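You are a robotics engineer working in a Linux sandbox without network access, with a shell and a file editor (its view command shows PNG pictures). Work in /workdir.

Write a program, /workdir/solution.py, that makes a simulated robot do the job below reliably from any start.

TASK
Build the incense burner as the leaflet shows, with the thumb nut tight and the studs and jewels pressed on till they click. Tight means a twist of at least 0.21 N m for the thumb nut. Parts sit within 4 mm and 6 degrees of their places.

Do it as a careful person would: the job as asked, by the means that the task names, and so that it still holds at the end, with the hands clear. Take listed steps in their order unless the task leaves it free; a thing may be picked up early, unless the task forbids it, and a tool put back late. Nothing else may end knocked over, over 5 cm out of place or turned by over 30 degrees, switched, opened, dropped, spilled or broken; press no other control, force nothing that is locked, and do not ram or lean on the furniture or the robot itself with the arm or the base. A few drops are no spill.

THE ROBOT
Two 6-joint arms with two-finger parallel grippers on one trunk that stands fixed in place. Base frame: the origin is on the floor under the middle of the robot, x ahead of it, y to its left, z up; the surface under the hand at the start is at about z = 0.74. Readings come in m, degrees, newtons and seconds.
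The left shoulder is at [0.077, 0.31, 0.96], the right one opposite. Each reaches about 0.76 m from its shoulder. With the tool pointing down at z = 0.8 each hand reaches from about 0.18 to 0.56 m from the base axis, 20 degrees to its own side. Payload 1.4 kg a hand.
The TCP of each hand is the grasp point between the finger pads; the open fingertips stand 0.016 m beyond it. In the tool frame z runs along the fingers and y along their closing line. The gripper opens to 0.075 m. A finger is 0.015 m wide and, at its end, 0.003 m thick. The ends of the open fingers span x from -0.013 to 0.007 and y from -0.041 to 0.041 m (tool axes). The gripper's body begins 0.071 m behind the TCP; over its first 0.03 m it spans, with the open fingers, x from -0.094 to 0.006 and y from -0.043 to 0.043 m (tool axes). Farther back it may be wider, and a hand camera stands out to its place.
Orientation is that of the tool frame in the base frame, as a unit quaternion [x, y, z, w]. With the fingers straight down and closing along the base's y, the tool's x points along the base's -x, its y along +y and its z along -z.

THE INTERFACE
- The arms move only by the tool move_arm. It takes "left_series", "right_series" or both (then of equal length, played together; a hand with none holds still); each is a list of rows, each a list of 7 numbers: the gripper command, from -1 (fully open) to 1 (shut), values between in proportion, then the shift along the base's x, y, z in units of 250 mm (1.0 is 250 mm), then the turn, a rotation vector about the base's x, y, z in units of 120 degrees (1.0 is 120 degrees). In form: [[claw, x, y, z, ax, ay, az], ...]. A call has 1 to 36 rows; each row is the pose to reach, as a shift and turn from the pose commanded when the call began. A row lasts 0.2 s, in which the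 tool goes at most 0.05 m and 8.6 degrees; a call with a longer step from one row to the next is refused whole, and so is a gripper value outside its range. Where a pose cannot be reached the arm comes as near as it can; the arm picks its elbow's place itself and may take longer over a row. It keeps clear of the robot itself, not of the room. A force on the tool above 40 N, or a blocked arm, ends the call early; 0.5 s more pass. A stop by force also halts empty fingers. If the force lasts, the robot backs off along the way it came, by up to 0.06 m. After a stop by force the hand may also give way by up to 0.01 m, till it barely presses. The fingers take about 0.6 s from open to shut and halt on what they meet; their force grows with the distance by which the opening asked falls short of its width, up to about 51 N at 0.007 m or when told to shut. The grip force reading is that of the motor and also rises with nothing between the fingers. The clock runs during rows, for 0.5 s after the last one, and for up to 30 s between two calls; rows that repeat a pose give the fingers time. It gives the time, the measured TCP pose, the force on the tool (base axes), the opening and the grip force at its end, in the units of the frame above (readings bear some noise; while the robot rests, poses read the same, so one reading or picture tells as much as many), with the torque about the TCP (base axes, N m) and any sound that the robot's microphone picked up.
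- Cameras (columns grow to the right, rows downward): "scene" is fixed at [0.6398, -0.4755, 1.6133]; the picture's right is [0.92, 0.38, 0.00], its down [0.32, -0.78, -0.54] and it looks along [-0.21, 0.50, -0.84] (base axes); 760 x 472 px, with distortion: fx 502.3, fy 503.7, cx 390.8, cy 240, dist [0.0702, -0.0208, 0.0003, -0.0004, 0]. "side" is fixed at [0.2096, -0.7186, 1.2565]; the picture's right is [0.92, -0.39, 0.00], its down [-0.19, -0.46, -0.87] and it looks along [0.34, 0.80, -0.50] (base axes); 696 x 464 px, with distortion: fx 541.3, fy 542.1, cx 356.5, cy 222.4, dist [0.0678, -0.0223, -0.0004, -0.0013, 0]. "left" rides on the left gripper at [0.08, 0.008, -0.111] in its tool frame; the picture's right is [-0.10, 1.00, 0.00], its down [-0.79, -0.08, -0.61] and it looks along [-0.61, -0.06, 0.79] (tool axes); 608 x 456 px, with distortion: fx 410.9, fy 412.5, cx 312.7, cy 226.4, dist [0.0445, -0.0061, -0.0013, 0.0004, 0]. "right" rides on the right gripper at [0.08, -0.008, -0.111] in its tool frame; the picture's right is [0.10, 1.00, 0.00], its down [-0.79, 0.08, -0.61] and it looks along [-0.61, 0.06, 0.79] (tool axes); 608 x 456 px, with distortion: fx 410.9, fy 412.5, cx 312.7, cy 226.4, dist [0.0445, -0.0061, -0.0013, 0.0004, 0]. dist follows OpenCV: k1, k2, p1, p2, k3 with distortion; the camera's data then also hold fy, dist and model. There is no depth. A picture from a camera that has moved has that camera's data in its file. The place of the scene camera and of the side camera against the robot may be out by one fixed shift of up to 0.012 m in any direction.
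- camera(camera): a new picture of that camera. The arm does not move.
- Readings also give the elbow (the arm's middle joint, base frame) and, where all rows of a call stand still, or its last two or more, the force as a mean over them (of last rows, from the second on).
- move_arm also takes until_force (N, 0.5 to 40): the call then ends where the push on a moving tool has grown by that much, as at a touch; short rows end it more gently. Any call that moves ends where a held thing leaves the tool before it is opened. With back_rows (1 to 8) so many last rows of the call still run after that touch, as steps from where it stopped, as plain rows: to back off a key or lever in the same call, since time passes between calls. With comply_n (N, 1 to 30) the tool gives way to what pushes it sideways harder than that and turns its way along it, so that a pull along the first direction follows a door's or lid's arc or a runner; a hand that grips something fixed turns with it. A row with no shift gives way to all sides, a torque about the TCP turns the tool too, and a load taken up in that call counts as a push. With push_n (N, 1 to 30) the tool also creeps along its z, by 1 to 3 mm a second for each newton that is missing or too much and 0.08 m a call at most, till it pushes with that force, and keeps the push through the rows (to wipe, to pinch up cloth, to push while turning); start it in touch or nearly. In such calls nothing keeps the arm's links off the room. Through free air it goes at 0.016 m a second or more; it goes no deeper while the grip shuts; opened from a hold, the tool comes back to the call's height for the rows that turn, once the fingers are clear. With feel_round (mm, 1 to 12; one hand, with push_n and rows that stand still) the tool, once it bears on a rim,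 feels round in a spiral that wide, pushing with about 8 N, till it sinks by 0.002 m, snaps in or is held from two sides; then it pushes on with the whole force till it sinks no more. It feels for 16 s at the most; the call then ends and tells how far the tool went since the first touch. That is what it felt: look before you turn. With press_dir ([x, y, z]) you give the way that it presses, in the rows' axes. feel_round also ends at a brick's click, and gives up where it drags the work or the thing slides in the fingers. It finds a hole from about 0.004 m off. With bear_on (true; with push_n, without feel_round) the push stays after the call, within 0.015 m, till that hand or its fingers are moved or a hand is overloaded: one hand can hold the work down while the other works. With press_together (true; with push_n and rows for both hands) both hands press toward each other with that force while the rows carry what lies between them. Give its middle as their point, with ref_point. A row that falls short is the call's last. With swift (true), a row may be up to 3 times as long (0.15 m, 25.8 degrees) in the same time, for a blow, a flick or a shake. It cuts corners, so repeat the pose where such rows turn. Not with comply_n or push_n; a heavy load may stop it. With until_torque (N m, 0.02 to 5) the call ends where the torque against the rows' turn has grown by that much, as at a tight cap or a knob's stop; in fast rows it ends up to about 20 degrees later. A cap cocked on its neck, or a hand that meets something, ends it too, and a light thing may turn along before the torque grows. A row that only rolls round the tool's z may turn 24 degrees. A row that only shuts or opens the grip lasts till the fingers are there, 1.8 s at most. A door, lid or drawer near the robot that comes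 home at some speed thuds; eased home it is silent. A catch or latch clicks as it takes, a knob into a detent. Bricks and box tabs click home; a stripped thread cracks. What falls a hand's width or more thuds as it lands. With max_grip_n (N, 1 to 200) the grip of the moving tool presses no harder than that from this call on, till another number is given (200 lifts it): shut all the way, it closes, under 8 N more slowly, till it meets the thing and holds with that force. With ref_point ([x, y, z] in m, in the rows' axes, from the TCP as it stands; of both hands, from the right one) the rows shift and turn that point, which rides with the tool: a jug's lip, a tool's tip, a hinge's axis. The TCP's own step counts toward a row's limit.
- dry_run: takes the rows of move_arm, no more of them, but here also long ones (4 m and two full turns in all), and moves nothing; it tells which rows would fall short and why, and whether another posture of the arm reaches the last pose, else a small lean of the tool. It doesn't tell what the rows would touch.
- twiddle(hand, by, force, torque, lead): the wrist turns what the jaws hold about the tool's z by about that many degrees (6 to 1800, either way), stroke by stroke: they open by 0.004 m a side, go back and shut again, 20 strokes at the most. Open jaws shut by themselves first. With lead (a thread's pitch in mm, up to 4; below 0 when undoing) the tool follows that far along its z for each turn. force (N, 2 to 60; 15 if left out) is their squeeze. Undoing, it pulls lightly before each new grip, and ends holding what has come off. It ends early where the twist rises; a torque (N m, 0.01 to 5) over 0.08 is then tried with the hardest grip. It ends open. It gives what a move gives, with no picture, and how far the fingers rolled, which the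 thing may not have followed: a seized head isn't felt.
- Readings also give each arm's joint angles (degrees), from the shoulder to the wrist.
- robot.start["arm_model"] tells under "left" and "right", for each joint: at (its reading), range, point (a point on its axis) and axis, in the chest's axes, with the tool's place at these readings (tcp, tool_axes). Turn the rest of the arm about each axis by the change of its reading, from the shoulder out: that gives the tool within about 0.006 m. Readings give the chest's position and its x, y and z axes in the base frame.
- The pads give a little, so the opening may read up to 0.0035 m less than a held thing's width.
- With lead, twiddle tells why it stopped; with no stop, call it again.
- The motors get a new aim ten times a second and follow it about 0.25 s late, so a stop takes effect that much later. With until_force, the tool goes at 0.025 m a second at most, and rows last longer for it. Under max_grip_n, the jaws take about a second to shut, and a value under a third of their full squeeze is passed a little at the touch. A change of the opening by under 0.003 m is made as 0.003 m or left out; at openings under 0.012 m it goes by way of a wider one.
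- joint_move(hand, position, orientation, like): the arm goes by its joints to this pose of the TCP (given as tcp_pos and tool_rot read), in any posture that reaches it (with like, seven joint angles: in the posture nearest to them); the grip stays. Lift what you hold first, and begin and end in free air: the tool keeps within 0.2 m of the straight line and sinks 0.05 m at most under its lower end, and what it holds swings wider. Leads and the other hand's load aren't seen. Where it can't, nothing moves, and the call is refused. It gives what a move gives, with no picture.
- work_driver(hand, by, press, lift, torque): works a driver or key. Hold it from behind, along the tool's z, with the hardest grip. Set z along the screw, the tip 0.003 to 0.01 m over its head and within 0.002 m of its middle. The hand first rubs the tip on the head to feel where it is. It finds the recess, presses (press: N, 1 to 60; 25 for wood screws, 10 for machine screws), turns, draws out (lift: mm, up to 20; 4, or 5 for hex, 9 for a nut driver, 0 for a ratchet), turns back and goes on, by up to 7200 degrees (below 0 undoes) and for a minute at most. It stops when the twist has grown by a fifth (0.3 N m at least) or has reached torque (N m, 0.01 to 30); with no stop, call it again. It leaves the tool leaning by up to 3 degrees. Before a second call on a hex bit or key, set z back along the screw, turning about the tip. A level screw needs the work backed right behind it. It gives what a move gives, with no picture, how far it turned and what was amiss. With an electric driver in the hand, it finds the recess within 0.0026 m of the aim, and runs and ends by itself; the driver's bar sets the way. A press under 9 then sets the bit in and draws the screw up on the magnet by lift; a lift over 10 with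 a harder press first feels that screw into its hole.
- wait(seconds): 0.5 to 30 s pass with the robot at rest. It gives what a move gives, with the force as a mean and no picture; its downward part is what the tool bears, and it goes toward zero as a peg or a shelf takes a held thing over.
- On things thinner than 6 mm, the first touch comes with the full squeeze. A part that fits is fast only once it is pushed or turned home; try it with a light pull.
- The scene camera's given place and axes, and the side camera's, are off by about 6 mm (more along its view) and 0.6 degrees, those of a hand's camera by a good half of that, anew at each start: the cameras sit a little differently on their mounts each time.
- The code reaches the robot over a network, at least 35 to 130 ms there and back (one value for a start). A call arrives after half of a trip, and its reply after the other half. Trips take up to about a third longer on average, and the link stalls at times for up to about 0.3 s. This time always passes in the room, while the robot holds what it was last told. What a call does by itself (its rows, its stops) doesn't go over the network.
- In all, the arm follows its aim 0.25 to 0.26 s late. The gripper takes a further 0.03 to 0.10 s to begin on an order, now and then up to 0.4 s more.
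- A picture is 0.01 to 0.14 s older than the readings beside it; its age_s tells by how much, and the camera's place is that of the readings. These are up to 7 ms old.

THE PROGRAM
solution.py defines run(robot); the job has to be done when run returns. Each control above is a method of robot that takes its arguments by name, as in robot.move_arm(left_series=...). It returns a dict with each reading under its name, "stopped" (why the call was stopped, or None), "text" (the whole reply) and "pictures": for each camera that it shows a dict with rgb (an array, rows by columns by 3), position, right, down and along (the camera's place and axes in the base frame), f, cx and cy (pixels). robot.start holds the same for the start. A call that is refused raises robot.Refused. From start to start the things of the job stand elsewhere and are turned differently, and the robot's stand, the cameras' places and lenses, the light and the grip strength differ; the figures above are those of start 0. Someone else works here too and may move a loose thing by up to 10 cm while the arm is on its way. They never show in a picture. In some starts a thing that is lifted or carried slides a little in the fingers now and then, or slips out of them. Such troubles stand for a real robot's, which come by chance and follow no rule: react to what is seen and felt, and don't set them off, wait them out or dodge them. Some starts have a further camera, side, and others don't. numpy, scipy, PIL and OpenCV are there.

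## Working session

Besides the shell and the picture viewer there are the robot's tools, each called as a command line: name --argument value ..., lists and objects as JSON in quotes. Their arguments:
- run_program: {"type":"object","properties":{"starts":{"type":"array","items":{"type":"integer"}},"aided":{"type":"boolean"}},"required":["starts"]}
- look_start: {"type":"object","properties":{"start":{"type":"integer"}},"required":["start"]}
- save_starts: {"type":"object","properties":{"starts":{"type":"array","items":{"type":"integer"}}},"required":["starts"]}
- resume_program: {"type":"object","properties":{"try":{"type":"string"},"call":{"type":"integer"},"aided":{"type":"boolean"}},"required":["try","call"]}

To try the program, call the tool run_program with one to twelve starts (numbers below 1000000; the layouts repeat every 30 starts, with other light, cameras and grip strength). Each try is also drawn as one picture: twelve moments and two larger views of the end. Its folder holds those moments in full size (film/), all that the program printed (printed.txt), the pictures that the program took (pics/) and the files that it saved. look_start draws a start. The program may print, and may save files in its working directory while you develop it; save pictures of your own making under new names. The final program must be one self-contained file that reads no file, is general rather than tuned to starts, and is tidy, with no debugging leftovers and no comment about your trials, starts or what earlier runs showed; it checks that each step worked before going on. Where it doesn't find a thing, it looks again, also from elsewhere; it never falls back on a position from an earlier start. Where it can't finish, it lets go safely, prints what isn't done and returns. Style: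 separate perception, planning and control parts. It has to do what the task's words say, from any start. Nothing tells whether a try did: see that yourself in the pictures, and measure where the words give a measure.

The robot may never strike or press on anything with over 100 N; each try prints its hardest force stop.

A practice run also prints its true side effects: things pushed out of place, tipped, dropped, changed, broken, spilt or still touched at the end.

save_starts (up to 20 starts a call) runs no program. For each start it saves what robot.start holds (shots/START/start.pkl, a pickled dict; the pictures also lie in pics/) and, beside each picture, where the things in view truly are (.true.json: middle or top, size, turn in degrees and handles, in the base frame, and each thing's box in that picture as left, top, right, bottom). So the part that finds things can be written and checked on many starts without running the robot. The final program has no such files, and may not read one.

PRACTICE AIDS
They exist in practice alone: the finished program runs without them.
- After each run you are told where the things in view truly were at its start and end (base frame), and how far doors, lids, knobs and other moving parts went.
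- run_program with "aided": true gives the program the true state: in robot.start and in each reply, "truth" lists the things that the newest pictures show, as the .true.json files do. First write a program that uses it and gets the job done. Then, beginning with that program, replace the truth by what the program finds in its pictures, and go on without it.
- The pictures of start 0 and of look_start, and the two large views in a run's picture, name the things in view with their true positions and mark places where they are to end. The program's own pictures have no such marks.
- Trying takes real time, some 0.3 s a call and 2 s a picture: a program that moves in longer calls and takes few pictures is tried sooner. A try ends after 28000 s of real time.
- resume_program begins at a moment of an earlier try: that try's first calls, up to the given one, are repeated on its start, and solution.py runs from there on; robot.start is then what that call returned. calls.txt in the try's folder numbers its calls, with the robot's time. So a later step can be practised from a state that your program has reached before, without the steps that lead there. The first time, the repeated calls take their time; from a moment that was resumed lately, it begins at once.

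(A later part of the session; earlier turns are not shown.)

```bash
cd /workdir && ls -la . src dev runs && cat src/a_geometry.py src/b_shapes.py
```

```text
.:
total 44
drwxr-xr-x  8 agent agent 4096 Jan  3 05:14 .
drwxr-xr-x 22 root  root  4096 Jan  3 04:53 ..
drwxr-xr-x  2 agent agent 4096 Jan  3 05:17 dev
drwxr-xr-x  2 agent agent 4096 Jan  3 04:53 pics
drwxr-xr-x 13 agent agent 4096 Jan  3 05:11 runs
drwxr-xr-x 32 agent agent 4096 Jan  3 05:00 shots
-rw-r--r--  1 agent agent 7139 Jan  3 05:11 solution.py
drwxr-xr-x  2 agent agent 4096 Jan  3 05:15 src
drwxr-xr-x  3 agent agent 4096 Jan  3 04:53 start0

dev:
total 18324
drwxr-xr-x 2 agent agent    4096 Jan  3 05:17 .
drwxr-xr-x 8 agent agent    4096 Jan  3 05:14 ..
-rw-r--r-- 1 agent agent    3020 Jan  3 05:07 ba0.py
-rw-r--r-- 1 agent agent    4062 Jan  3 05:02 base0.py
-rw-r--r-- 1 agent agent    3549 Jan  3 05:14 dims.py
-rw-r--r-- 1 agent agent     549 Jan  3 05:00 e1.py
-rw-r--r-- 1 agent agent    1910 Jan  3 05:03 e2.py
-rw-r--r-- 1 agent agent    1535 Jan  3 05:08 e3.py
-rw-r--r-- 1 agent agent    1892 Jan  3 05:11 e4.py
-rw-r--r-- 1 agent agent     453 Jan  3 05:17 errfield.py
-rw-r--r-- 1 agent agent  362760 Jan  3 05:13 f_1_open.png
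-rw-r--r-- 1 agent agent  321567 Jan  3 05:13 f_1_shut.png
-rw-r--r-- 1 agent agent  325681 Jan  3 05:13 f_3_open.png
-rw-r--r-- 1 agent agent  321190 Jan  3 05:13 f_3_shut.png
-rw-r--r-- 1 agent agent    2551 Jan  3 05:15 fingers.py
-rw-r--r-- 1 agent agent  108639 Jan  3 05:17 footviews.pkl
-rw-r--r-- 1 agent agent    1086 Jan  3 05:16 footviews.py
-rw-r--r-- 1 agent agent    1058 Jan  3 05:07 grid.py
-rw-r--r-- 1 agent agent    1291 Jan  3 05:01 kin_check.py
-rw-r--r-- 1 agent agent    2107 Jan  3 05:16 load.py
-rw-r--r-- 1 agent agent 3024796 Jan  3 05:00 m0.png
-rw-r--r-- 1 agent agent 3015990 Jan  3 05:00 m1.png
-rw-r--r-- 1 agent agent 3066022 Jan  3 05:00 m2.png
-rw-r--r-- 1 agent agent 3070159 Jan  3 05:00 m3.png
-rw-r--r-- 1 agent agent 2963934 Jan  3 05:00 m4.png
-rw-r--r-- 1 agent agent     762 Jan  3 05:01 mont.py
-rw-r--r-- 1 agent agent     530 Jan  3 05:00 montage.py
-rw-r--r-- 1 agent agent    2880 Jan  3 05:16 mounts.pkl
-rw-r--r-- 1 agent agent     867 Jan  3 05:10 ortho.py
-rw-r--r-- 1 agent agent     654 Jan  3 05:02 reach.py
-rw-r--r-- 1 agent agent     911 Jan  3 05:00 stats.py
-rw-r--r-- 1 agent agent     749 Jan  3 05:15 t1.py
-rw-r--r-- 1 agent agent 1377645 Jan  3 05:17 v.png
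-rw-r--r-- 1 agent agent  684334 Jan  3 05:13 v2.png
-rw-r--r-- 1 agent agent    1185 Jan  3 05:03 viewplan.py

runs:
total 52
drwxr-xr-x 13 agent agent 4096 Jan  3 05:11 .
drwxr-xr-x  8 agent agent 4096 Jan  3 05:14 ..
drwxr-xr-x  4 agent agent 4096 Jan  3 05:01 003_start0
drwxr-xr-x  4 agent agent 4096 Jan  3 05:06 004_start0
drwxr-xr-x  4 agent agent 4096 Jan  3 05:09 005_start0
drwxr-xr-x  4 agent agent 4096 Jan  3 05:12 006_start0
drwxr-xr-x  4 agent agent 4096 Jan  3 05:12 006_start1
drwxr-xr-x  4 agent agent 4096 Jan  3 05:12 006_start17
drwxr-xr-x  4 agent agent 4096 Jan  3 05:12 006_start21
drwxr-xr-x  4 agent agent 4096 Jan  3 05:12 006_start3
drwxr-xr-x  4 agent agent 4096 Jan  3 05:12 006_start44
drwxr-xr-x  4 agent agent 4096 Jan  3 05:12 006_start7
drwxr-xr-x  4 agent agent 4096 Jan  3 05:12 006_start9

src:
total 44
drwxr-xr-x 2 agent agent  4096 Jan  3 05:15 .
drwxr-xr-x 8 agent agent  4096 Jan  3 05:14 ..
-rw-r--r-- 1 agent agent  3556 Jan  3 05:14 a_geometry.py
-rw-r--r-- 1 agent agent  9631 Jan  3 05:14 b_shapes.py
-rw-r--r-- 1 agent agent  3954 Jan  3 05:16 d_robot.py
-rw-r--r-- 1 agent agent 13046 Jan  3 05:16 e_picture.py
"""Builds the incense burner of the leaflet with two arms.

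Sections: geometry, the kit's shapes, the robot's model, perception, planning,
control, and the steps of the job. Lengths are metres and angles degrees,
except in the shape tables (millimetres) and in twists (radians).
"""
import itertools
import math
import os

os.environ.setdefault('OPENBLAS_NUM_THREADS', '1')

import cv2
import numpy as np

cv2.setNumThreads(1)

# =============================================================================
# Geometry
# =============================================================================

MM = 0.001
TABLE_Z = 0.74
UP = np.array([0.0, 0.0, 1.0])


def norm(v):
    return math.sqrt(float(np.dot(v, v)))


def unit(v):
    v = np.asarray(v, float)
    return v / np.maximum(np.linalg.norm(v, axis=-1, keepdims=True), 1e-12)


def wrap(angle, period=360.0):
    return (angle + period / 2) % period - period / 2


def heading(v):
    return math.degrees(math.atan2(v[1], v[0]))


def angle_between(a, b):
    return math.degrees(math.acos(max(-1.0, min(1.0, np.dot(a, b) / (norm(a) * norm(b))))))


def shift(x=0.0, y=0.0, z=0.0):
    pose = np.eye(4)
    pose[:3, 3] = x, y, z
    return pose


def _plane_turn(i, j, angle):
    c, s = math.cos(math.radians(angle)), math.sin(math.radians(angle))
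    pose = np.eye(4)
    pose[i, i], pose[i, j], pose[j, i], pose[j, j] = c, -s, s, c
    return pose


def turn_x(angle):
    return _plane_turn(1, 2, angle)


def turn_y(angle):
    return _plane_turn(2, 0, angle)


def turn_z(angle):
    return _plane_turn(0, 1, angle)


def inverse(pose):
    out = np.eye(4)
    out[:3, :3] = pose[:3, :3].T
    out[:3, 3] = -pose[:3, 3] @ pose[:3, :3]
    return out


def apply(pose, points):
    return np.asarray(points) @ pose[:3, :3].T + pose[:3, 3]


def moved(pose, offset=(0, 0, 0), rotation=None):
    """The pose shifted, and turned about its own origin by a rotation vector."""
    out = pose.copy()
    out[:3, 3] += offset
    if rotation is not None:
        out[:3, :3] = cv2.Rodrigues(np.array(rotation, float))[0] @ pose[:3, :3]
    return out


def twisted(pose, twist):
    return moved(pose, twist[:3], twist[3:])


def twist_between(start, end):
    rotation = cv2.Rodrigues(end[:3, :3] @ start[:3, :3].T)[0][:, 0]
    return np.concatenate([end[:3, 3] - start[:3, 3], rotation])


def cross_matrix(v):
    return np.array([[0, -v[2], v[1]], [v[2], 0, -v[0]], [-v[1], v[0], 0]])


def lever(offset):
    """Carries a twist about one point over to a point that lies `offset` from it."""
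    out = np.eye(6)
    out[:3, 3:] = -cross_matrix(offset)
    return out


def twist_axes(rotation):
    out = np.zeros((6, 6))
    out[:3, :3] = out[3:, 3:] = rotation
    return out


def pose_from_reading(position, quaternion):
    q = unit(quaternion)
    k = cross_matrix(q[:3])
    pose = shift(*position)
    pose[:3, :3] = np.eye(3) + 2 * q[3] * k + 2 * k @ k
    return pose


def spread(shift_mm, turn_deg):
    """Standard deviations of a twist."""
    return np.concatenate([np.broadcast_to(shift_mm, 3) * MM, np.radians(np.broadcast_to(turn_deg, 3))])


def along_polyline(corners, spacing):
    """Evenly spread points on a polyline, with their tangents."""
    points, tangents = [], []
    for a, b in zip(corners[:-1], corners[1:]):
        count = max(1, round(norm(b - a) / spacing))
        points.append(a + np.outer((np.arange(count) + 0.5) / count, b - a))
        tangents.append(np.tile(unit(b - a), (count, 1)))
    return np.concatenate(points), np.concatenate(tangents)


# =============================================================================
# The kit's shapes
# =============================================================================

TABLE, BRASS, WOOD, CREAM, RED, GREY = range(6)
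QUARTERS = [turn_z(90 * k) for k in range(4)]


class Solid:
    """A round or square solid, given by its anticlockwise (radius, height) profile."""

    CELL = 0.25 * MM
    BORDER = 24

    def __init__(self, form, colour, profile, pose=None, fourfold=False, stretch=0.0, outlined=True):
        self.round = form == 'round'
        self.colour, self.fourfold, self.outlined = colour, fourfold, outlined
        self.profile = np.array(profile, float) * MM
        self.stretch = stretch * MM
        self.pose = np.eye(4) if pose is None else pose
        self.to_local = None if pose is None else inverse(pose)
        self.copies = [q @ self.pose for q in QUARTERS] if fourfold else [self.pose]
        side = unit(np.roll(self.profile, -1, 0) - self.profile)
        self.normals = np.stack([side[:, 1], -side[:, 0]], 1)
        self._tabulate_distance()

    def _tabulate_distance(self):
        self.floor = self.profile[:, 1].min() - self.BORDER * self.CELL
        cells = (self.profile - [0, self.floor]) / self.CELL
        width, height = (cells.max(0) + self.BORDER).astype(int)
        inside = np.zeros((height, width), np.uint8)
        cv2.fillPoly(inside, [np.round(cells).astype(np.int32)], 1)
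        depth, height_over = (cv2.distanceTransform(m, cv2.DIST_L2, 5) for m in (inside, 1 - inside))
        self.table = (height_over - np.maximum(depth - 1, 0)) * self.CELL

    def distance(self, points):
        """Signed distance of points from the surface, negative inside."""
        if self.fourfold:
            a, b = np.abs(points[..., 0]), np.abs(points[..., 1])
            points = np.stack([np.maximum(a, b), np.minimum(a, b), points[..., 2]], -1)
        if self.to_local is not None:
            points = apply(self.to_local, points)
        x, y = np.abs(points[..., 0]), np.abs(points[..., 1])
        radius = np.sqrt(x * x + y * y) if self.round else np.maximum(x, y - self.stretch)
        u, v = radius / self.CELL + 0.5, (points[..., 2] - self.floor) / self.CELL + 0.5
        cu = np.minimum(u, self.table.shape[1] - 1)
        cv = np.minimum(np.maximum(v, 0), self.table.shape[0] - 1)
        return self.table[cv.astype(int), cu.astype(int)] + np.sqrt((u - cu) ** 2 + (v - cv) ** 2) * self.CELL

    def _ring(self, radius, height, spacing):
        """Points round the solid at one level, with outward directions."""
        if self.round:
            angle = np.linspace(0, 2 * math.pi, max(10, int(2 * math.pi * radius / spacing)), endpoint=False)
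            outward = np.stack([np.cos(angle), np.sin(angle), 0 * angle], 1)
            return outward * radius + height * UP, outward
        points, tangents = along_polyline(self._corners(radius, height)[[0, 1, 2, 3, 0]], spacing)
        return points, np.cross(tangents, UP)

    def _corners(self, radius, height):
        signs = np.array([[1, 1, 1], [-1, 1, 1], [-1, -1, 1], [1, -1, 1]])
        return signs * [radius, radius + self.stretch, height]

    def creases(self, spacing):
        """Rows of (point, tangent, normal of one face, normal of the other face)."""
        rows = []
        for i, (radius, height) in enumerate(self.profile):
            before, after = self.normals[i - 1], self.normals[i]
            if radius > 0:
                points, outward = self._ring(radius, height, spacing)
                faces = [outward * n[0] + UP * n[1] for n in (before, after)]
                rows.append(np.stack([points, np.cross(UP, outward), *faces], 1))
            following = self.profile[(i + 1) % len(self.profile)]
            if not self.round and radius > 0 and abs(after[0]) > 0.1:
                for k in range(4):
                    ends = [self._corners(*level)[k] for level in ((radius, height), following)]
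                    points, tangents = along_polyline(ends, spacing)
                    faces = [np.tile(QUARTERS[j % 4][:3, 0] * after[0] + UP * after[1], (len(points), 1))
                             for j in (k, k + 1)]
                    rows.append(np.stack([points, tangents, *faces], 1))
        rows = np.concatenate(rows)
        return np.concatenate([rows @ c[:3, :3].T + np.outer([1, 0, 0, 0], c[:3, 3]) for c in self.copies])

    def limbs(self, eye, spacing):
        """Lines along which a round solid curves away from the eye: (points, tangents, normals)."""
        found = []
        for copy in self.copies if self.round else ():
            e = (eye - copy[:3, 3]) @ copy[:3, :3]
            reach, toward = math.hypot(e[0], e[1]) + 1e-9, math.atan2(e[1], e[0])
            for a, b, n in zip(self.profile, np.roll(self.profile, -1, 0), self.normals):
                cosine = (a[0] - n[1] * (e[2] - a[1]) / n[0]) / reach if n[0] > 0.1 else 1
                for sign in (-1, 1) if abs(cosine) < 1 else ():
                    angle = toward + sign * math.acos(cosine)
                    outward = copy[:3, 0] * math.cos(angle) + copy[:3, 1] * math.sin(angle)
                    ends = [copy[:3, 3] + outward * r + copy[:3, 2] * z for r, z in (a, b)]
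                    points, tangents = along_polyline(ends, spacing)
                    found.append((points, tangents, np.tile(outward * n[0] + copy[:3, 2] * n[1], (len(points), 1))))
        return found


def rod(form, colour, radius, bottom, top, bore=0.0, **options):
    return Solid(form, colour, [(bore, bottom), (radius, bottom), (radius, top), (bore, top)], **options)


def at_mm(x, y, z):
    return shift(x * MM, y * MM, z * MM)


def circle(radius, pose):
    angle = np.linspace(0, 2 * math.pi, 13)
    return apply(pose, np.stack([np.cos(angle), np.sin(angle), 0 * angle], 1) * radius * MM / math.cos(math.pi / 12))


class Shape:
    """A kind of part: solids, and marks (polyline, normal) that repeat on all four sides."""

    def __init__(self, name, solids, marks=(), period=0, edges_below=1.0):
        self.name, self.solids, self.period = name, solids, period
        rows = [s.creases(3 * MM)[:, 0] for s in solids]
        cloud = np.concatenate(rows)
        self.low, self.high = cloud.min(0), cloud.max(0)
        self.centre = np.array([0, 0, (self.low[2] + self.high[2]) / 2])
        self.size = np.linalg.norm(cloud - self.centre, axis=1).max()
        self.radius = np.linalg.norm(cloud[:, :2], axis=1).max()
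        cell = min(max(self.size / 4, 4 * MM), 14 * MM)
        self.cloud = cloud[np.unique(np.round(cloud / cell), axis=0, return_index=True)[1]]
        self.spacing = self.size / 18
        rows = np.concatenate([s.creases(self.spacing) for s in solids if s.outlined])
        rows = [rows[rows[:, 0, 2] < edges_below]]
        self.sharp = np.einsum('ij,ij->i', rows[0][:, 2], rows[0][:, 3]) < math.cos(math.radians(36))
        for (line, normal), q in itertools.product(marks, QUARTERS):
            points, tangents = along_polyline(apply(q, line), self.spacing)
            facing = np.tile(q[:3, :3] @ normal, (len(points), 1))
            rows.append(np.stack([points, tangents, facing, facing], 1))
        self.edges = np.concatenate(rows)
        self.sharp = np.concatenate([self.sharp, np.ones(len(self.edges) - len(self.sharp), bool)])

    def distance(self, points):
        return np.minimum.reduce([s.distance(points) for s in self.solids])

    def first_hit(self, origins, directions, lengths):
        """How far rays go before they enter the shape; infinity for those that do not."""
        toward = self.centre - origins
        middle = np.einsum('ij,ij->i', toward, directions)
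        half = np.sqrt(np.maximum(self.size ** 2 - np.einsum('ij,ij->i', toward, toward) + middle ** 2, 0))
        travelled, end = np.maximum(middle - half, 0), np.minimum(middle + half, lengths)
        hit = np.full(len(origins), np.inf)
        live = np.flatnonzero(travelled < end)
        stride = np.arange(6) * min(max(self.size / 60, 0.4 * MM), 1.5 * MM)
        while len(live):
            reach = travelled[live, None] + stride
            gap = self.distance(origins[live, None] + directions[live, None] * reach[..., None])
            inside = gap < -0.1 * MM
            entered = inside.any(1)
            hit[live[entered]] = reach[entered, inside[entered].argmax(1)]
            travelled[live] = reach[:, -1] + np.maximum(gap[:, -1], stride[1])
            live = live[~entered & (travelled[live] < end[live])]
        return hit

    def hides(self, eye, points):
        sight = eye - points
        length = np.linalg.norm(sight, axis=1)
        return np.isfinite(self.first_hit(points, sight / length[:, None], length))

    def outline(self, eye):
        """The edges seen from `eye`: points, tangents and, on silhouettes, outward normals."""
        points, tangents, first, second = self.edges.transpose(1, 0, 2)
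        sight = unit(eye - points)
        a, b = np.einsum('ij,ij->i', sight, first), np.einsum('ij,ij->i', sight, second)
        silhouette = (a > 0) != (b > 0)
        keep = silhouette | (self.sharp & (np.minimum(a, b) > 0.15))
        pieces = [(points[keep], tangents[keep], (unit(first + second) * silhouette[:, None])[keep])]
        for solid in self.solids:
            pieces += solid.limbs(eye, self.spacing) if solid.outlined else []
        points, tangents, outward = (np.concatenate(column) for column in zip(*pieces))
        seen = ~self.hides(eye, points + outward * 0.3 * MM + unit(eye - points) * 0.5 * MM)
        return points[seen], tangents[seen], outward[seen]
```

```bash
cd /workdir && cat src/d_robot.py src/e_picture.py
```

```text
# =============================================================================
# The robot's model
# =============================================================================

SIDES = {'left': 1, 'right': -1}
OTHER = {'left': 'right', 'right': 'left'}
FULL_GAP = 75 * MM
FINGERTIP = 16 * MM

# Joints: base turn, shoulder, elbow, wrist pitch, wrist yaw, wrist roll.
JOINT_LOW = np.array([-100.0, -60, 22, -88, -80, -118])
JOINT_HIGH = np.array([100.0, 118, 172, 88, 80, 118])
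SHOULDER_OUT, UPPER_ARM, WRIST_LINK = 0.02, 0.264, 0.074
FOREARM, FOREARM_KINK = math.hypot(0.245, 0.06), math.atan2(0.06, 0.245)
WRIST_TO_TCP = np.array([0.044, 0.0, 0.1663])

# What a hand's camera sees of one finger's outline; y counts from the pad.
FINGER_OUTLINE = np.array([(-31.1, 0.8, -13.0), (-5.6, -0.2, 15.0), (5.5, 0.15, 16.3), (6.3, 2.6, 16.7),
                           (6.35, 7.5, -11.3), (6.5, 20.7, -43.4)]) * MM
FINGER_BASE = np.array([(6, 2, -71), (6, 25, -71), (6, 24, -52), (-60, 2, -55), (-60, 24, -58)]) * MM


def arm_base(side):
    return np.array([0.06, 0.3 * SIDES[side], 0.96])


def joints_from_reading(side, angles):
    sign = -SIDES[side]
    return np.array([sign * angles[0], angles[1], angles[3], angles[4], sign * (90 - angles[5]), sign * angles[6]])


def arm_chain(side, joints):
    """The tool's pose, a point on each joint's axis, and those axes."""
    turn, shoulder, elbow, pitch, yaw, roll = np.radians(joints)
    out = np.array([math.cos(turn), math.sin(turn), 0.0])
    across = np.array([-out[1], out[0], 0.0])

    def leaning(angle):
        return out * math.sin(angle) + UP * math.cos(angle)

    link, link_up = leaning(shoulder + elbow + pitch), leaning(shoulder + elbow + pitch - math.pi / 2)
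    points = np.cumsum([arm_base(side), out * SHOULDER_OUT, leaning(shoulder) * UPPER_ARM,
                        leaning(shoulder + elbow - FOREARM_KINK) * FOREARM, link * WRIST_LINK, 0 * UP], 0)
    z, level_y = link * math.cos(yaw) + across * math.sin(yaw), across * math.cos(yaw) - link * math.sin(yaw)
    tool = np.eye(4)
    tool[:3, 0] = level_y * math.sin(roll) - link_up * math.cos(roll)
    tool[:3, 1] = level_y * math.cos(roll) + link_up * math.sin(roll)
    tool[:3, 2] = z
    tool[:3, 3] = points[5] + tool[:3, :3] @ WRIST_TO_TCP
    return tool, points, np.array([UP, across, across, across, link_up, z])


def tool_pose(side, joints):
    return arm_chain(side, joints)[0]


def arm_jacobian(side, joints):
    tool, points, axes = arm_chain(side, joints)
    return np.concatenate([np.cross(axes, tool[:3, 3] - points), axes], 1).T


def solve_joints(side, tool, margin=0.0):
    """Joint angles for a tool pose, or None if they come nearer than `margin` to a limit."""
    x, y, z = tool[:3, 3] - tool[:3, :3] @ WRIST_TO_TCP - arm_base(side)
    turn = math.atan2(y, x)
    c, s = math.cos(turn), math.sin(turn)
    sideways = tool[1, :3] * c - tool[0, :3] * s
    yaw = math.asin(max(-1.0, min(1.0, sideways[2])))
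    roll = math.atan2(sideways[0], sideways[1])
    dip = math.atan2(-tool[2, 2], tool[0, 2] * c + tool[1, 2] * s)
    reach, rise = math.hypot(x, y) - SHOULDER_OUT - WRIST_LINK * math.cos(dip), z + WRIST_LINK * math.sin(dip)
    cosine = (reach ** 2 + rise ** 2 - UPPER_ARM ** 2 - FOREARM ** 2) / (2 * UPPER_ARM * FOREARM)
    if abs(cosine) > 1:
        return None
    bend = math.acos(cosine)
    shoulder = math.atan2(reach, rise) - math.atan2(FOREARM * math.sin(bend), UPPER_ARM + FOREARM * cosine)
    elbow = bend + FOREARM_KINK
    joints = np.degrees([turn, shoulder, elbow, dip + math.pi / 2 - shoulder - elbow, yaw, roll])
    return joints if joint_margin(joints) >= margin else None


def joint_margin(joints):
    return min((joints - JOINT_LOW).min(), (JOINT_HIGH - joints).min())


def tool_attitude(azimuth, tilt):
    """Fingers down, then swung forward by `tilt`; the camera is behind them, seen along `azimuth`."""
    return turn_z(azimuth) @ turn_y(180 - tilt)


# =============================================================================
# Perception: pictures and outline fitting
# =============================================================================


class Picture:
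    """One camera picture with its lens and its nominal place."""

    def __init__(self, name, data):
        self.name = name
        self.focal = np.array([data['f'], data.get('fy', data['f'])], float)
        self.middle = np.array([data['cx'], data['cy']], float)
        self.distortion = np.array(data.get('dist', np.zeros(5)), float)
        self.nominal = shift(*data['position'])
        u, _, vt = np.linalg.svd(np.array([data['right'], data['down'], data['along']], float).T)
        self.nominal[:3, :3] = u @ vt
        rgb = np.asarray(data['rgb'], np.float32)
        self.height, self.width = rgb.shape[:2]
        self.rgb = cv2.GaussianBlur(rgb, (0, 0), 0.7)
        self.finger_gap = None
        self.mount = None
        self.finger_masks = {}

    def project(self, points):
        """Pixels of points given in the camera's frame."""
        flat = points[..., :2] / np.maximum(points[..., 2:], 1e-3)
        x, y = flat[..., 0], flat[..., 1]
        k1, k2, p1, p2 = self.distortion[:4]
        r2 = np.minimum(x * x + y * y, 2.0)
        radial = 1 + r2 * (k1 + k2 * r2)
        bent = np.stack([x * radial + 2 * p1 * x * y + p2 * (r2 + 2 * x * x),
                         y * radial + 2 * p2 * x * y + p1 * (r2 + 2 * y * y)], -1)
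        return bent * self.focal + self.middle

    def rays(self, pixels):
        """Unit directions, in the camera's frame, through pixels."""
        rays = np.ones(np.shape(pixels)[:-1] + (3,))
        rays[..., :2] = (pixels - self.middle) / self.focal
        for _ in range(3):
            rays[..., :2] += (pixels - self.project(rays)) / self.focal
        return unit(rays)

    def contains(self, pixels, border=2):
        return ((pixels >= border) & (pixels <= [self.width - 1 - border, self.height - 1 - border])).all(-1)

    def lookup(self, image, pixels):
        columns = np.clip(pixels[..., 0] + 0.5, 0, self.width - 1).astype(int)
        return image[np.clip(pixels[..., 1] + 0.5, 0, self.height - 1).astype(int), columns]

    def mask_fingers(self, mount, gap):
        """Marks where a hand's own fingers are in its picture."""
        self.mount, self.finger_gap = mount, gap
        for sign in (-1, 1):
            mask = np.zeros((self.height, self.width), np.uint8)
            for corners in (FINGER_OUTLINE[:5], np.concatenate([FINGER_OUTLINE[[0, 4, 5]], FINGER_BASE])):
                pixels = self.project(apply(inverse(mount), (corners + [0, gap / 2, 0]) * [1, sign, 1]))
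                cv2.fillConvexPoly(mask, cv2.convexHull(np.round(pixels).astype(np.int32)), 1)
            self.finger_masks[sign] = cv2.dilate(mask, np.ones((5, 5), np.uint8)).astype(bool)

    def shows(self, points):
        """Which points of the camera's frame lie in the picture and not behind the hand."""
        pixels = self.project(points)
        shown = self.contains(pixels) & (points[..., 2] > 0.03)
        if self.mount is not None:
            local, eye = apply(self.mount, points), self.mount[:3, 3]
            sight = local - eye
            shown &= sight[..., 2] > -0.68 * sight[..., 0]
            for sign, mask in self.finger_masks.items():
                between = (sign * local[..., 1] < self.finger_gap / 2 + 0.5 * MM) & (local[..., 2] < 0.04)
                between &= sign * (0.85 * local[..., 1] + 0.15 * eye[1]) < self.finger_gap / 2 - 0.5 * MM
                shown &= between | ~self.lookup(mask, pixels)
        return shown

    def edge_strength(self, pixels, normals, offsets):
        """Contrast across edges, at offsets along their normals; a change of hue counts extra."""
        step = offsets[1] - offsets[0]
        pad = max(1, round(1 / step))
        reach = offsets[0] + step * np.arange(-pad, len(offsets) + pad)
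        sideways = normals[:, ::-1] * [1, -1]
        line = (pixels[:, None] + normals[:, None] * reach[:, None]).astype(np.float32)
        colour = sum(cv2.remap(self.rgb, line + (sideways[:, None] * k).astype(np.float32), None, cv2.INTER_LINEAR,
                               borderMode=cv2.BORDER_REPLICATE) for k in (-1.2, 0, 1.2)) / 3
        return contrast(colour[:, :-2 * pad], colour[:, 2 * pad:], colour.mean((1, 2))[:, None])


def contrast(before, after, brightness):
    change, hue = after - before, unit(after + before + 4)
    lighter = np.einsum('...k,...k->...', change, hue)
    other = np.maximum(np.einsum('...k,...k->...', change, change) - lighter ** 2, 0)
    return np.sqrt(lighter ** 2 + 12 * other) / (brightness + 30)


class Outline:
    """Edge points of a model, as a picture should show them, and how they move with the model's pose."""

    def __init__(self, picture, pose, points, tangents, outward):
        placed = apply(pose, points)
        self.pixels = picture.project(placed)
        slopes = (picture.project(placed[:, None] + np.eye(3) * 1e-5) - self.pixels[:, None]) / 1e-5
        along = unit(np.einsum('nk,nkj->nj', tangents @ pose[:3, :3].T, slopes))
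        self.normals = along[:, ::-1] * [1, -1]
        by_shift = np.einsum('nkj,nj->nk', slopes, self.normals)
        swelling = np.sign(np.einsum('nk,nk->n', by_shift, outward @ pose[:3, :3].T))
        self.jacobian = np.column_stack([by_shift, np.cross(placed - pose[:3, 3], by_shift), swelling])

    def match(self, picture, reach):
        """For each point, the offset of the edge that answers to it, and a weight from 0 to 1."""
        offsets = np.arange(-reach - 1, reach + 1.01, 0.5)
        strength = picture.edge_strength(self.pixels, self.normals, offsets)
        left, middle, right = strength[:, :-2], strength[:, 1:-1], strength[:, 2:]
        peaks = middle * ((middle >= left) & (middle > right))
        best = (peaks / (peaks + 0.5) * np.exp(-0.5 * (offsets[1:-1] / (0.6 * reach)) ** 2)).argmax(1)
        a, b, c, peak = (v[np.arange(len(best)), best] for v in (left, middle, right, peaks))
        between = np.clip(0.5 * (a - c) / np.minimum(a - 2 * b + c, -1e-9), -0.5, 0.5)
        return offsets[1:-1][best] + 0.5 * between, peak ** 2 / (peak ** 2 + 0.15 ** 2)


class Fit:
    """A pose in a camera's frame at which a model's outline lies on the picture's edges."""

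    INDEPENDENT_POINTS = 30
    PIXEL_NOISE = 0.5
    SWELLING = 0.35

    def __init__(self, picture, outline_at, start, prior, covariance, reaches=(7, 5, 3, 2, 2)):
        self.pose, self.support, self.count = start, 0.0, 0
        self.information, self.pull = np.zeros((6, 6)), np.zeros(6)
        stiffness = np.zeros((7, 7))
        stiffness[:6, :6], stiffness[6, 6] = np.linalg.inv(covariance), self.SWELLING ** -2
        swelling = 0.0
        for number, reach in enumerate(reaches):
            if number in (0, len(reaches) - 2):
                model = outline_at(self.pose)
                self.count = len(model[0])
            if self.count < 12:
                return
            self.outline = Outline(picture, self.pose, *model)
            offsets, weights = self.outline.match(picture, reach)
            jacobian = self.outline.jacobian
            away = np.append(twist_between(prior, self.pose), 0)
            step = np.append(np.zeros(6), swelling)
            share = min(1.0, self.INDEPENDENT_POINTS / (weights.sum() + 1e-6)) / self.PIXEL_NOISE ** 2
            for scale in (reach / 2, reach / 3, reach / 4):
                misses = offsets - jacobian @ step
                trust = share * weights / (1 + (misses / scale) ** 2)
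                normal, pull = jacobian.T @ (jacobian * trust[:, None]), jacobian.T @ (offsets * trust)
                step = np.linalg.solve(normal + stiffness, pull - stiffness @ away)
            self.pose, swelling = twisted(self.pose, step[:6]), step[6]
        self.misses, self.weights = offsets - jacobian @ step, weights
        self.support = float(np.mean(weights * np.exp(-0.5 * (self.misses / 0.9) ** 2)))
        coupling = normal[:6, 6] / (normal[6, 6] + stiffness[6, 6])
        self.information = normal[:6, :6] - np.outer(coupling, normal[6, :6])
        self.pull = pull[:6] - coupling * pull[6] - self.information @ step[:6]
        away = twist_between(prior, self.pose)
        self.surprise = math.sqrt(away @ stiffness[:6, :6] @ away)
        self.merit = self.support - 0.003 * self.surprise ** 2


def edge_maps(picture, low, high, tolerance):
    """For eight edge directions, how well a patch of the picture shows such an edge near each pixel."""
    patch = picture.rgb[low[1]:high[1], low[0]:high[0]]
    hue = unit(patch + 2).astype(np.float32)
    slopes = [cv2.Sobel(patch, cv2.CV_32F, *order, scale=0.25) for order in ((1, 0), (0, 1))]
    lighter = [np.einsum('ijk,ijk->ij', s, hue) for s in slopes]
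    scale = (cv2.blur(patch, (9, 9)).mean(2) + 30) ** 2
    xx, xy, yy = ((12 * np.einsum('ijk,ijk->ij', slopes[i], slopes[j]) - 11 * lighter[i] * lighter[j]) / scale
                  for i, j in ((0, 0), (0, 1), (1, 1)))
    power = np.sqrt((xx - yy) ** 2 + 4 * xy ** 2) + 1e-9
    clear = power / (power + 0.15 ** 2)
    window = np.ones((2 * int(tolerance / 2) + 1,) * 2, np.uint8)
    maps = np.zeros((8, patch.shape[0] + 2, patch.shape[1] + 2), np.float32)
    for k in range(8):
        agreement = ((xx - yy) * math.cos(k * math.pi / 4) + 2 * xy * math.sin(k * math.pi / 4)) / power
        near = cv2.dilate(clear * np.maximum(agreement, 0) ** 3, window)
        maps[k, 1:-1, 1:-1] = cv2.GaussianBlur(near, (0, 0), 0.5 * tolerance)
    return maps


def search_outline(picture, model, pose, covariance, wanted=3, sigmas=3.0):
    """Poses, within the prior's spread, at which the model's outline lies best on edges."""
    picked = np.linspace(0, len(model[0]) - 1, min(len(model[0]), 90)).astype(int)
    points, tangents, outward = (column[picked] for column in model)
    outline = Outline(picture, pose, points, tangents, outward)
    root = np.linalg.cholesky(covariance)
    flow = np.stack([picture.project(apply(twisted(pose, 0.01 * twist), points)) - outline.pixels
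                     for twist in root.T], -1) / 0.01
    _, singular, basis = np.linalg.svd(flow.mean(0))
    sliding, bending = basis[:2], basis[2:]
    _, amplitude, mix = np.linalg.svd((flow @ bending.T).reshape(-1, 4) / math.sqrt(len(points)), False)
    bending = mix @ bending

    def lattice(sizes, cell):
        axes = [np.arange(-int(sigmas * s / cell), int(sigmas * s / cell) + 1) * cell / max(s, 1e-9) for s in sizes]
        nodes = np.stack(np.meshgrid(*axes), -1).reshape(-1, len(sizes))
        return nodes[np.linalg.norm(nodes, axis=1) <= sigmas]

    tolerance = 1.5
    while True:
        slides, bends = lattice(singular, tolerance) @ sliding, lattice(amplitude, 1.3 * tolerance) @ bending
        if len(slides) * len(bends) < 15000:
            break
        tolerance *= 1.25
    shifts, shapes = slides @ flow.mean(0).T, outline.pixels + np.einsum('njk,bk->bnj', flow, bends)
    limit = np.array([picture.width, picture.height])
    low = np.clip(shapes.min((0, 1)) + shifts.min(0) - 4, 0, limit - 4).astype(int)
    high = np.clip(shapes.max((0, 1)) + shifts.max(0) + 5, low + 4, limit).astype(int)
    maps = edge_maps(picture, low, high, tolerance)
    bins = np.round(np.arctan2(outline.normals[:, 1], outline.normals[:, 0]) * 8 / math.pi).astype(int) % 8
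    scores = np.empty((len(bends), len(slides)))
    for i, pixels in enumerate(shapes):
        cells = np.clip(pixels + shifts[:, None] - low + 1.5, 0, high - low + 1).astype(int)
        scores[i] = maps[bins, cells[..., 1], cells[..., 0]].mean(1)
    scores -= 0.004 * ((bends ** 2).sum(1)[:, None] + (slides ** 2).sum(1))
    found, top = [], scores.max()
    while len(found) < wanted and scores.max() > max(0.75 * top, 0.05):
        i, j = np.unravel_index(scores.argmax(), scores.shape)
        found.append(twisted(pose, root @ (bends[i] + slides[j])))
        alike = np.sqrt(((shapes - shapes[i]) ** 2).sum(2).mean(1)) < 2.2 * tolerance
        scores[np.ix_(alike, np.linalg.norm(shifts - shifts[j], axis=1) < 2.2 * tolerance)] = -1
    return found


def fit_outline(picture, outline_at, pose, covariance, rounds=3):
    """The best fit of a model near a prior pose, or None if too little of it is in view."""
    best, centre, region = None, pose, covariance
    for _ in range(rounds):
        model = outline_at(centre)
        starts = search_outline(picture, model, centre, region) if len(model[0]) >= 12 else []
        fits = [Fit(picture, outline_at, start, pose, covariance) for start in starts]
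        fit = max((f for f in fits if f.support > 0), key=lambda f: f.merit, default=None)
        if fit is None or (best is not None and fit.merit < best.merit + 0.015):
            break
        best, centre = fit, fit.pose
        slopes = fit.outline.jacobian[:, :6]
        region = np.linalg.inv(np.linalg.inv(covariance) + slopes.T @ slopes / len(slopes) / 1.2 ** 2)
    return best
```

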